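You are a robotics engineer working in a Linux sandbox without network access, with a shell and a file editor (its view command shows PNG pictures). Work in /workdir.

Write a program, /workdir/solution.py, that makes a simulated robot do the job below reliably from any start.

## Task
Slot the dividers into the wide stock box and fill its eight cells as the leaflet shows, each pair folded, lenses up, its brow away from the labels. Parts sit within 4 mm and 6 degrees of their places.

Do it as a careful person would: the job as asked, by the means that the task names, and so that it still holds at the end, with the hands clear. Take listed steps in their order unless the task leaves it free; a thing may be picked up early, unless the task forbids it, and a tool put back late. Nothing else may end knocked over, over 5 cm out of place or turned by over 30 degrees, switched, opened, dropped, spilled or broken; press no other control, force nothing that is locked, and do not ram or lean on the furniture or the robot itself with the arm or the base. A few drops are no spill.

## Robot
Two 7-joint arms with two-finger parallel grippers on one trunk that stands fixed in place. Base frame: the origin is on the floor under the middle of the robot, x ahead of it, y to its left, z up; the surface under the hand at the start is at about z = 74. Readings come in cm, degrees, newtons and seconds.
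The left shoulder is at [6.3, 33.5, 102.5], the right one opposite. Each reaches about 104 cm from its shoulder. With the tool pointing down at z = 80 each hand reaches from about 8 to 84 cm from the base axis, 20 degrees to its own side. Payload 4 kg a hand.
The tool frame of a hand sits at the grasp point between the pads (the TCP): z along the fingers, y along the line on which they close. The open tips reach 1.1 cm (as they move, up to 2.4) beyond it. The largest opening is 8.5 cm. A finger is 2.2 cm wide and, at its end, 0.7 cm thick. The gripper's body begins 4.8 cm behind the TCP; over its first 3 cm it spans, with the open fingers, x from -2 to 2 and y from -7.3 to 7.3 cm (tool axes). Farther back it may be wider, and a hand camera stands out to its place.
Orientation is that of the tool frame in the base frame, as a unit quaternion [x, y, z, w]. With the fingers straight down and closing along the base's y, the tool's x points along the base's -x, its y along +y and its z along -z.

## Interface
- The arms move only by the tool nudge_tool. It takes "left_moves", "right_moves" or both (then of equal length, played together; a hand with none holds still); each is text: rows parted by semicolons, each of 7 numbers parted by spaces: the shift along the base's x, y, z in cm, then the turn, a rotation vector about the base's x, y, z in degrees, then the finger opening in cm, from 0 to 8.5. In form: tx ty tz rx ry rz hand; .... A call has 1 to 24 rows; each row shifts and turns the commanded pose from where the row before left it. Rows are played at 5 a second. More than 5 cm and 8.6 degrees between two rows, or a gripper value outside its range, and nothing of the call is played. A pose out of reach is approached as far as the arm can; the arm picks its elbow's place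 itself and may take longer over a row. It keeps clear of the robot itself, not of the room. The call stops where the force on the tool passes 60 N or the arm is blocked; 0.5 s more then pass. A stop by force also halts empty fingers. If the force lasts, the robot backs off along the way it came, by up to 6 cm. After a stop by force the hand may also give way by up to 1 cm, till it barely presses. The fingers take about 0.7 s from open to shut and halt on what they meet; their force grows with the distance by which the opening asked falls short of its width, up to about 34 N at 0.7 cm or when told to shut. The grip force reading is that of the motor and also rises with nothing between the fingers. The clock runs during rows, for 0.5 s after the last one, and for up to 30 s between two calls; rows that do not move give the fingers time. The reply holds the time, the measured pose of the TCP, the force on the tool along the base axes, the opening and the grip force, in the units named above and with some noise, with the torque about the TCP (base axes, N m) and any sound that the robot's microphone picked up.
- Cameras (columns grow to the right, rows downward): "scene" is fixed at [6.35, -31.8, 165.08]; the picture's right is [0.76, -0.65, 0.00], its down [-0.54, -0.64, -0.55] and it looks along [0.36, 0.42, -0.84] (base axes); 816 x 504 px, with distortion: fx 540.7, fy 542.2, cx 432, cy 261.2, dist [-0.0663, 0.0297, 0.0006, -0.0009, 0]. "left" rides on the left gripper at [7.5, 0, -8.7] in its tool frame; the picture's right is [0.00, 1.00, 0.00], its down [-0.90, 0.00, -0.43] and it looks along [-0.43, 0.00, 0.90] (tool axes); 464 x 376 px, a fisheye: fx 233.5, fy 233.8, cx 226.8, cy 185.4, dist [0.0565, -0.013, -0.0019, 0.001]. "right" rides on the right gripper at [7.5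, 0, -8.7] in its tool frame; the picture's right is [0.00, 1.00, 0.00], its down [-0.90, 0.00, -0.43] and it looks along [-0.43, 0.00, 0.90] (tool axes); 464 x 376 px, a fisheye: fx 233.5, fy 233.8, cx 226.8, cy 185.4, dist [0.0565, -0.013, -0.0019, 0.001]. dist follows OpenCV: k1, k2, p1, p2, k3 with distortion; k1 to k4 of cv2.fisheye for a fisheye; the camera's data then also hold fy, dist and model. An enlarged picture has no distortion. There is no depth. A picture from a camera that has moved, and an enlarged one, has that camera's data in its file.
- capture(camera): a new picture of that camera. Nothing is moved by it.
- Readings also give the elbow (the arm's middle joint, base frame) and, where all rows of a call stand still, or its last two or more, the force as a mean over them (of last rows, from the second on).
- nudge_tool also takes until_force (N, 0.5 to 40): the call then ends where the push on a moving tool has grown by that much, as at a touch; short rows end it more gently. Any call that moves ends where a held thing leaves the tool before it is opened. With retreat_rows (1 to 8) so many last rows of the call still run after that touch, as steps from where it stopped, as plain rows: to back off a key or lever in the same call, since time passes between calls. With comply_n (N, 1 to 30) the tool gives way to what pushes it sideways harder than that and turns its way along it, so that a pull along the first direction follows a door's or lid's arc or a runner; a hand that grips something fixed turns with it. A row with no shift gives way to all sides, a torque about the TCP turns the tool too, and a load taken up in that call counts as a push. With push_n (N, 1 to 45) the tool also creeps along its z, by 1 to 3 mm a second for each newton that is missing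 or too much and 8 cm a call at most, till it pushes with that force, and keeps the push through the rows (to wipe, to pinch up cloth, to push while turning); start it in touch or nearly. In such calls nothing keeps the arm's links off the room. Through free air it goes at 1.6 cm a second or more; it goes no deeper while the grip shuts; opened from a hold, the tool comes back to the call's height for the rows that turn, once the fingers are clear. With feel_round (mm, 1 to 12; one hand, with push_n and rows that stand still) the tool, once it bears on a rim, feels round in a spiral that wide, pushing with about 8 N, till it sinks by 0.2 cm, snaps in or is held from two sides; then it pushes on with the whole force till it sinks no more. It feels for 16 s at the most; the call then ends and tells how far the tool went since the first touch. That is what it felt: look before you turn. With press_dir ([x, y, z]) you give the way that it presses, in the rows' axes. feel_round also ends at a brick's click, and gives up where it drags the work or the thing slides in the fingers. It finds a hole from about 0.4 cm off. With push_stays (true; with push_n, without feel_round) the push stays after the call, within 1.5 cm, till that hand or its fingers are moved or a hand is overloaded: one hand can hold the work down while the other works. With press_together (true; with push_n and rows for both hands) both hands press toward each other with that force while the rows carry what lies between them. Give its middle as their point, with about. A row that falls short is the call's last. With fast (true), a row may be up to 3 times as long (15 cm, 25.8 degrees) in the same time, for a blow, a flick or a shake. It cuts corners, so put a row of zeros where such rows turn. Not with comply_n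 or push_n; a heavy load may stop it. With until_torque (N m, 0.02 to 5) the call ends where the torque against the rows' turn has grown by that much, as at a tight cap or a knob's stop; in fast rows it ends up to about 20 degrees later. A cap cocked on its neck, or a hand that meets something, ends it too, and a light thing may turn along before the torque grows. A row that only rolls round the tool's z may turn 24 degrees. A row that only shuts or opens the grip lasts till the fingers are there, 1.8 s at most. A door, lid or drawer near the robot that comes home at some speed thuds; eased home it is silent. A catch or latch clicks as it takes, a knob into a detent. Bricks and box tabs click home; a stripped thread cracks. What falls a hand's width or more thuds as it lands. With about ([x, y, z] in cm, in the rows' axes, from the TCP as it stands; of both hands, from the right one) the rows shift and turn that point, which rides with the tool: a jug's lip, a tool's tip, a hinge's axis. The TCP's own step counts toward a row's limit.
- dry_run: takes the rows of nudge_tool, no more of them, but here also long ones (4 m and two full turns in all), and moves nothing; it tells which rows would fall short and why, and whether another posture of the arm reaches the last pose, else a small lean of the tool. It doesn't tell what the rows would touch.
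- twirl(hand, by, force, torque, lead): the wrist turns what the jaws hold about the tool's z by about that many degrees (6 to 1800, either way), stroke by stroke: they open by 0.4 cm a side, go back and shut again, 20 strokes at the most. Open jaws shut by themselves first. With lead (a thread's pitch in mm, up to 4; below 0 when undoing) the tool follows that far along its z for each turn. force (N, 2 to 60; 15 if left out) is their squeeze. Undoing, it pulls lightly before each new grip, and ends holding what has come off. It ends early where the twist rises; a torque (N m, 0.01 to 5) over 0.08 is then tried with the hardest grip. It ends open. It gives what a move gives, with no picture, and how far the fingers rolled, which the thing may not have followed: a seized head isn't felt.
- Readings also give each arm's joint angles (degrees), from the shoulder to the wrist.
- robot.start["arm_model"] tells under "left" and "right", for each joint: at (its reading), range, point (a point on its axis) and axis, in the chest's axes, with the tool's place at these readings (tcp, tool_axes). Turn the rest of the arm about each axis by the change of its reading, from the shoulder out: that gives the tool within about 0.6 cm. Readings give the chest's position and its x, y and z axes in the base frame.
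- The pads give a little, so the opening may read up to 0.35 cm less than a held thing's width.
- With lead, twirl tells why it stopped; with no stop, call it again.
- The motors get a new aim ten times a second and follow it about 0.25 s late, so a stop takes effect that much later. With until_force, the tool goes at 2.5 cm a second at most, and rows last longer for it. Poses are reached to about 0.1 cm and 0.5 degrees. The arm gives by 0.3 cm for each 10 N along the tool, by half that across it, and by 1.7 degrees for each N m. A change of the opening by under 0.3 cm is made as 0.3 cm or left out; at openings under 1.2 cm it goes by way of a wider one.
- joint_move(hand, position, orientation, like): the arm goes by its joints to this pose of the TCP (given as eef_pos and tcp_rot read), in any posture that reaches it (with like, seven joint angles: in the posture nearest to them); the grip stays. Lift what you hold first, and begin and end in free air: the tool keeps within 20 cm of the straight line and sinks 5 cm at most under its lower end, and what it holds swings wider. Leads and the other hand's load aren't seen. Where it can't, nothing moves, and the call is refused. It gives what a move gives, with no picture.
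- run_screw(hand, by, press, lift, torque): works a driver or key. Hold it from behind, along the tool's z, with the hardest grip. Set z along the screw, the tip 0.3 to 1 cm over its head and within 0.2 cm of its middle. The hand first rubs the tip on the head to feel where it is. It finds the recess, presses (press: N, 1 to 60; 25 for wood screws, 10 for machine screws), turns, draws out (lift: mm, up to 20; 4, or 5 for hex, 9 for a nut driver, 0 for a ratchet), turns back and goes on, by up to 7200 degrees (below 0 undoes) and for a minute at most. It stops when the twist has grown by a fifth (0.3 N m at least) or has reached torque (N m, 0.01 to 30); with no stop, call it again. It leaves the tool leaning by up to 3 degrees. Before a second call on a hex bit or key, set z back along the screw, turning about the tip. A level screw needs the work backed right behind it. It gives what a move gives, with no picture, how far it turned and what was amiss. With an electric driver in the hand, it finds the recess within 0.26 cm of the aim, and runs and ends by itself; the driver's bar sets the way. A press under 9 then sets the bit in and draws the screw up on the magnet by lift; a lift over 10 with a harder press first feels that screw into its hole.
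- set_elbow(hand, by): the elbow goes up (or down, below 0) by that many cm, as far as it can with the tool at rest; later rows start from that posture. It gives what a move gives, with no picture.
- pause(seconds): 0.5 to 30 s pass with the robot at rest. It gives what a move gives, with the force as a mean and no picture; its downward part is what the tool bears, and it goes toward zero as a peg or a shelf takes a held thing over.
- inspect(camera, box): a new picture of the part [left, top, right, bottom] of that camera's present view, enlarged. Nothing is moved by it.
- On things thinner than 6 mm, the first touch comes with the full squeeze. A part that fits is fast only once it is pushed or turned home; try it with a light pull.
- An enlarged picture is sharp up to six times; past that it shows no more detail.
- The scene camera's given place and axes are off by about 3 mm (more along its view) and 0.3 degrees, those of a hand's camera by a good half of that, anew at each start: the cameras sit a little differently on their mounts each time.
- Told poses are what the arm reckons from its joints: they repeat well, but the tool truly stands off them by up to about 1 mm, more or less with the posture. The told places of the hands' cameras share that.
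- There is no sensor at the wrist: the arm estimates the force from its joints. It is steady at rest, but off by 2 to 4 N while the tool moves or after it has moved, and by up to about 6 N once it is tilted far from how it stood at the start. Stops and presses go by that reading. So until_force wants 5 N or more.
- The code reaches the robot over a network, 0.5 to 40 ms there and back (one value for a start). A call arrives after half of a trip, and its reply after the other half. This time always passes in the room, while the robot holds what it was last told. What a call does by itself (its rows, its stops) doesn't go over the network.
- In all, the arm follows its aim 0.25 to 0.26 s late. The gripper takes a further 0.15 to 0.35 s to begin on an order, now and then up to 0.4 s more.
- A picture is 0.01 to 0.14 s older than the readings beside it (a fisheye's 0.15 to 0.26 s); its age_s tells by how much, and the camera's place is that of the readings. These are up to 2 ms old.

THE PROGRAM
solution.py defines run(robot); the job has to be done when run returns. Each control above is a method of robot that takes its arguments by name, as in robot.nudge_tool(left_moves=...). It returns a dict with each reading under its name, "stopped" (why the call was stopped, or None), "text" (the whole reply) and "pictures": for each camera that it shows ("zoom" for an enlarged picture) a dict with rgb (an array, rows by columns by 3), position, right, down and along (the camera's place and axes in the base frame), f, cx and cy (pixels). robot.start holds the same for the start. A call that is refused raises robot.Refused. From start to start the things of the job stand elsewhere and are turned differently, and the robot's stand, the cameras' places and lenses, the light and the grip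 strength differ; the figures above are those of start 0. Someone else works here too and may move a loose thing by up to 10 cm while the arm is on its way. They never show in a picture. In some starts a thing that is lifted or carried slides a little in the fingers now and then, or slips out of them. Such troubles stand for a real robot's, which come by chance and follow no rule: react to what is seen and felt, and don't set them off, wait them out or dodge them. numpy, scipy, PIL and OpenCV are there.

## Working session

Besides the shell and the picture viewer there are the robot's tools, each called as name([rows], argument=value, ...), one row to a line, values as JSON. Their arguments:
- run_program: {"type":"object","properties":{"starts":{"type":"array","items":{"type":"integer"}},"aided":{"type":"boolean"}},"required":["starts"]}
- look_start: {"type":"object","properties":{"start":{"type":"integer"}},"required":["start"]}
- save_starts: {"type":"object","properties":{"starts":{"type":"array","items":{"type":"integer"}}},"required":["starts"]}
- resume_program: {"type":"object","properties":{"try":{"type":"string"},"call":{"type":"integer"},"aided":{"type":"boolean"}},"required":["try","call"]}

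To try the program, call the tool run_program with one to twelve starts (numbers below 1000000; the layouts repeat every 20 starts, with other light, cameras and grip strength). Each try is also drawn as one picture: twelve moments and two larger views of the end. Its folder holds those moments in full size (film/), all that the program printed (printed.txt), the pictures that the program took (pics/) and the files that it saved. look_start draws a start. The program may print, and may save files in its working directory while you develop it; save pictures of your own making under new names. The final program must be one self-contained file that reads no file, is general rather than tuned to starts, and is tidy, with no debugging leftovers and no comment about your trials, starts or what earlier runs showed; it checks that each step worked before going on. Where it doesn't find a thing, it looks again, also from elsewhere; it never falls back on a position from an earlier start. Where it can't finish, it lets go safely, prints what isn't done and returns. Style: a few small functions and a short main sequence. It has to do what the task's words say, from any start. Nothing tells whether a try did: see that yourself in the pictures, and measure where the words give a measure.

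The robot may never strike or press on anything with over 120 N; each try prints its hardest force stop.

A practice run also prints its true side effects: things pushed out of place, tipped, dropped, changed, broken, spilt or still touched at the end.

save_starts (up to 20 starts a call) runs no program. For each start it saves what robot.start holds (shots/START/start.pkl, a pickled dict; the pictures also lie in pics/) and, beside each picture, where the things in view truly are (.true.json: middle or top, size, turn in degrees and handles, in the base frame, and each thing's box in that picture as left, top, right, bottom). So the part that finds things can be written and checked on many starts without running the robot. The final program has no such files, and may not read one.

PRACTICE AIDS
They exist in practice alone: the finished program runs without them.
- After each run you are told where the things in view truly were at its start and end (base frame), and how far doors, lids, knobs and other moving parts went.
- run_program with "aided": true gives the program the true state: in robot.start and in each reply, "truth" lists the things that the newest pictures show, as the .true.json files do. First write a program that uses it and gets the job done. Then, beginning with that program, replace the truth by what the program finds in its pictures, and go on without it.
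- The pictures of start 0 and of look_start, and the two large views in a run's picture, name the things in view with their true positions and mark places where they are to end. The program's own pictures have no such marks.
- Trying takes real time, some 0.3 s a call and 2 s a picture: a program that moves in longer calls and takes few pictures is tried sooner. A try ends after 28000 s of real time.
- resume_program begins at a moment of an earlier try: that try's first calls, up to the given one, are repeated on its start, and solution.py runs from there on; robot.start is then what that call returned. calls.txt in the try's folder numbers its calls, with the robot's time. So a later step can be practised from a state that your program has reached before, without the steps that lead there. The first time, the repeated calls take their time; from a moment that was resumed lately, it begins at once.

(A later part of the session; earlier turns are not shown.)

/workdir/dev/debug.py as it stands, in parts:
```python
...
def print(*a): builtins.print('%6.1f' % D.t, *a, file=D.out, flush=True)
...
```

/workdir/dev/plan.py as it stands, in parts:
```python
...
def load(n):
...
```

View /workdir/dev/m218.png

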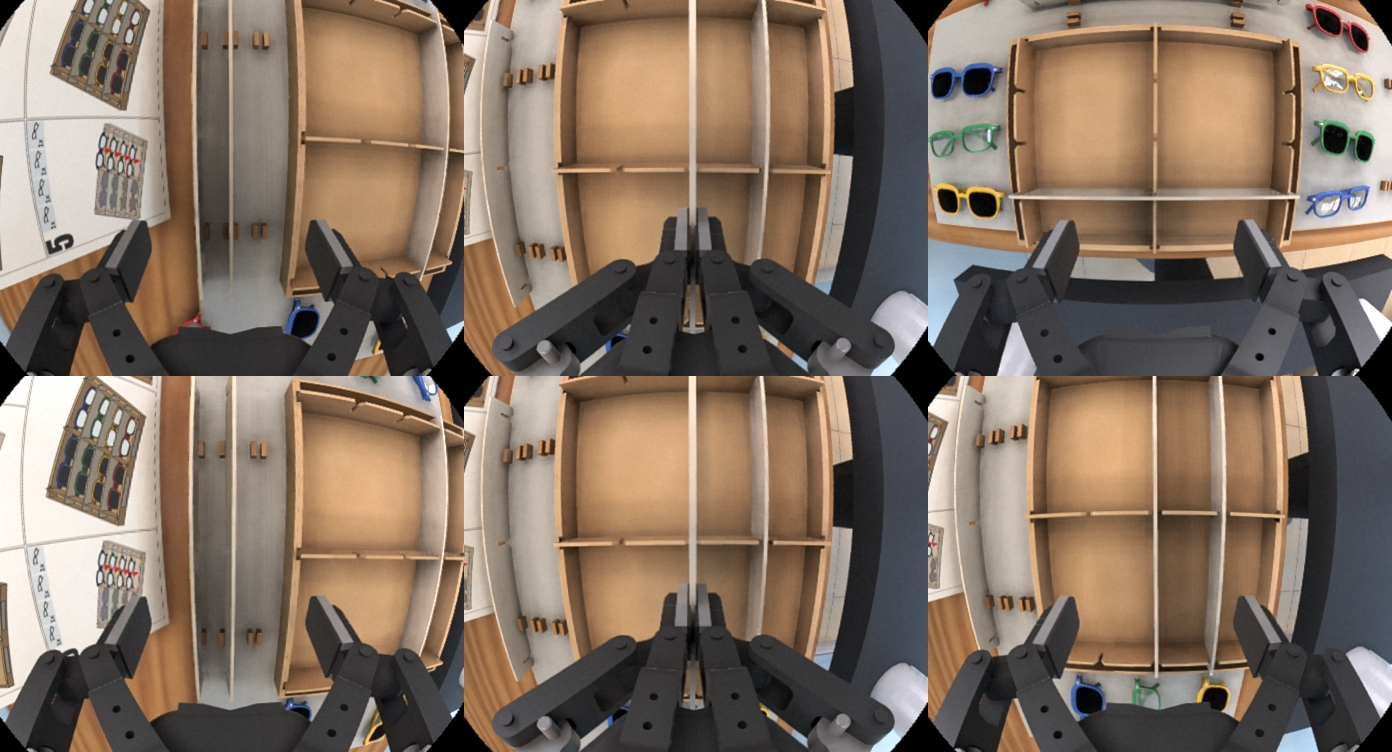

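```bash
cd /workdir; python - <<'EOF'
import json,glob,os
from PIL import Image
rows=[]
for s in (210,212,214,217):
    d=f'runs/042_start{s}/pics/'
    fs=sorted(f for f in glob.glob(d+'*.json') if 'zoom' not in f and 'scene' not in f)
    P=[(os.path.basename(f)[:-5],json.load(open(f))['position']) for f in fs]
    for i,(n,p) in enumerate(P):
        if int(n.split('_')[0])>200 and abs(p[2]-102.4)<0.35:
            print(s,[(m,[round(v,1) for v in q]) for m,q in P[i-4:i+4]])
            rows.append([d+m+'.png' for m,_ in P[i-4:i+3]])
            break
w,h=232,188
M=Image.new('RGB',(7*w,len(rows)*h))
for r,row in enumerate(rows):
    for c,f in enumerate(row): M.paste(Image.open(f).convert('RGB').resize((w,h),Image.LANCZOS),(c*w,r*h))
M.save('dev/moved.png')
EOF
```

```text
210 [('292_right', [48.1, 6.8, 97.6]), ('295_left', [43.1, 25.5, 96.7]), ('297_left', [37.3, 15.5, 95.0]), ('299_left', [43.0, 25.9, 89.3]), ('303_left', [45.1, -0.7, 102.2]), ('305_left', [43.0, 25.6, 97.1]), ('307_left', [45.9, 25.3, 95.9]), ('309_left', [40.2, 15.5, 95.1])]
212 [('295_right', [42.5, 10.7, 97.6]), ('299_left', [44.0, 30.6, 96.2]), ('301_left', [32.3, 20.7, 94.7]), ('303_left', [40.7, 31.4, 87.6]), ('306_left', [39.5, 3.2, 102.2]), ('308_left', [44.3, 30.8, 96.8]), ('310_left', [39.2, 28.2, 95.7]), ('312_left', [34.1, 18.2, 94.9])]
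214 [('352_right', [26.0, 10.4, 97.6]), ('354_right', [39.4, -23.4, 97.1]), ('356_right', [27.4, -13.1, 95.0]), ('359_right', [36.4, -21.1, 87.2]), ('362_right', [34.6, 3.0, 102.3]), ('364_right', [39.4, -23.3, 97.0]), ('366_right', [37.4, -25.1, 96.2]), ('368_right', [31.9, -15.2, 95.1])]
217 [('251_right', [51.3, -0.8, 99.5]), ('255_left', [54.1, 25.6, 97.0]), ('257_left', [54.0, 15.5, 95.2]), ('260_left', [59.9, 25.8, 89.4]), ('263_left', [45.5, -0.8, 102.2]), ('265_left', [54.2, 25.6, 97.1]), ('268_left', [61.6, 26.2, 96.5]), ('270_left', [61.5, 15.6, 95.8])]
```

View /workdir/dev/moved.png

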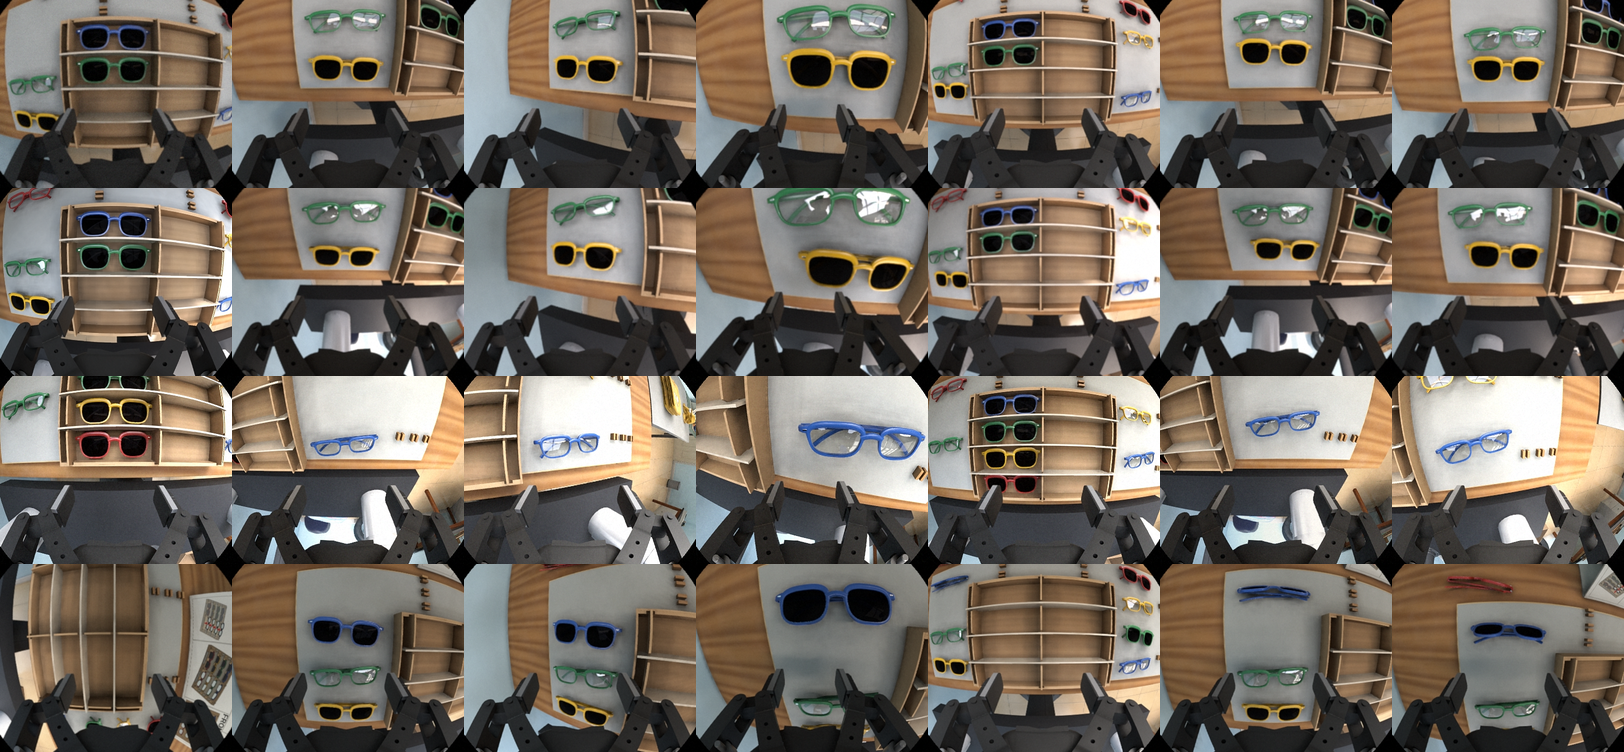

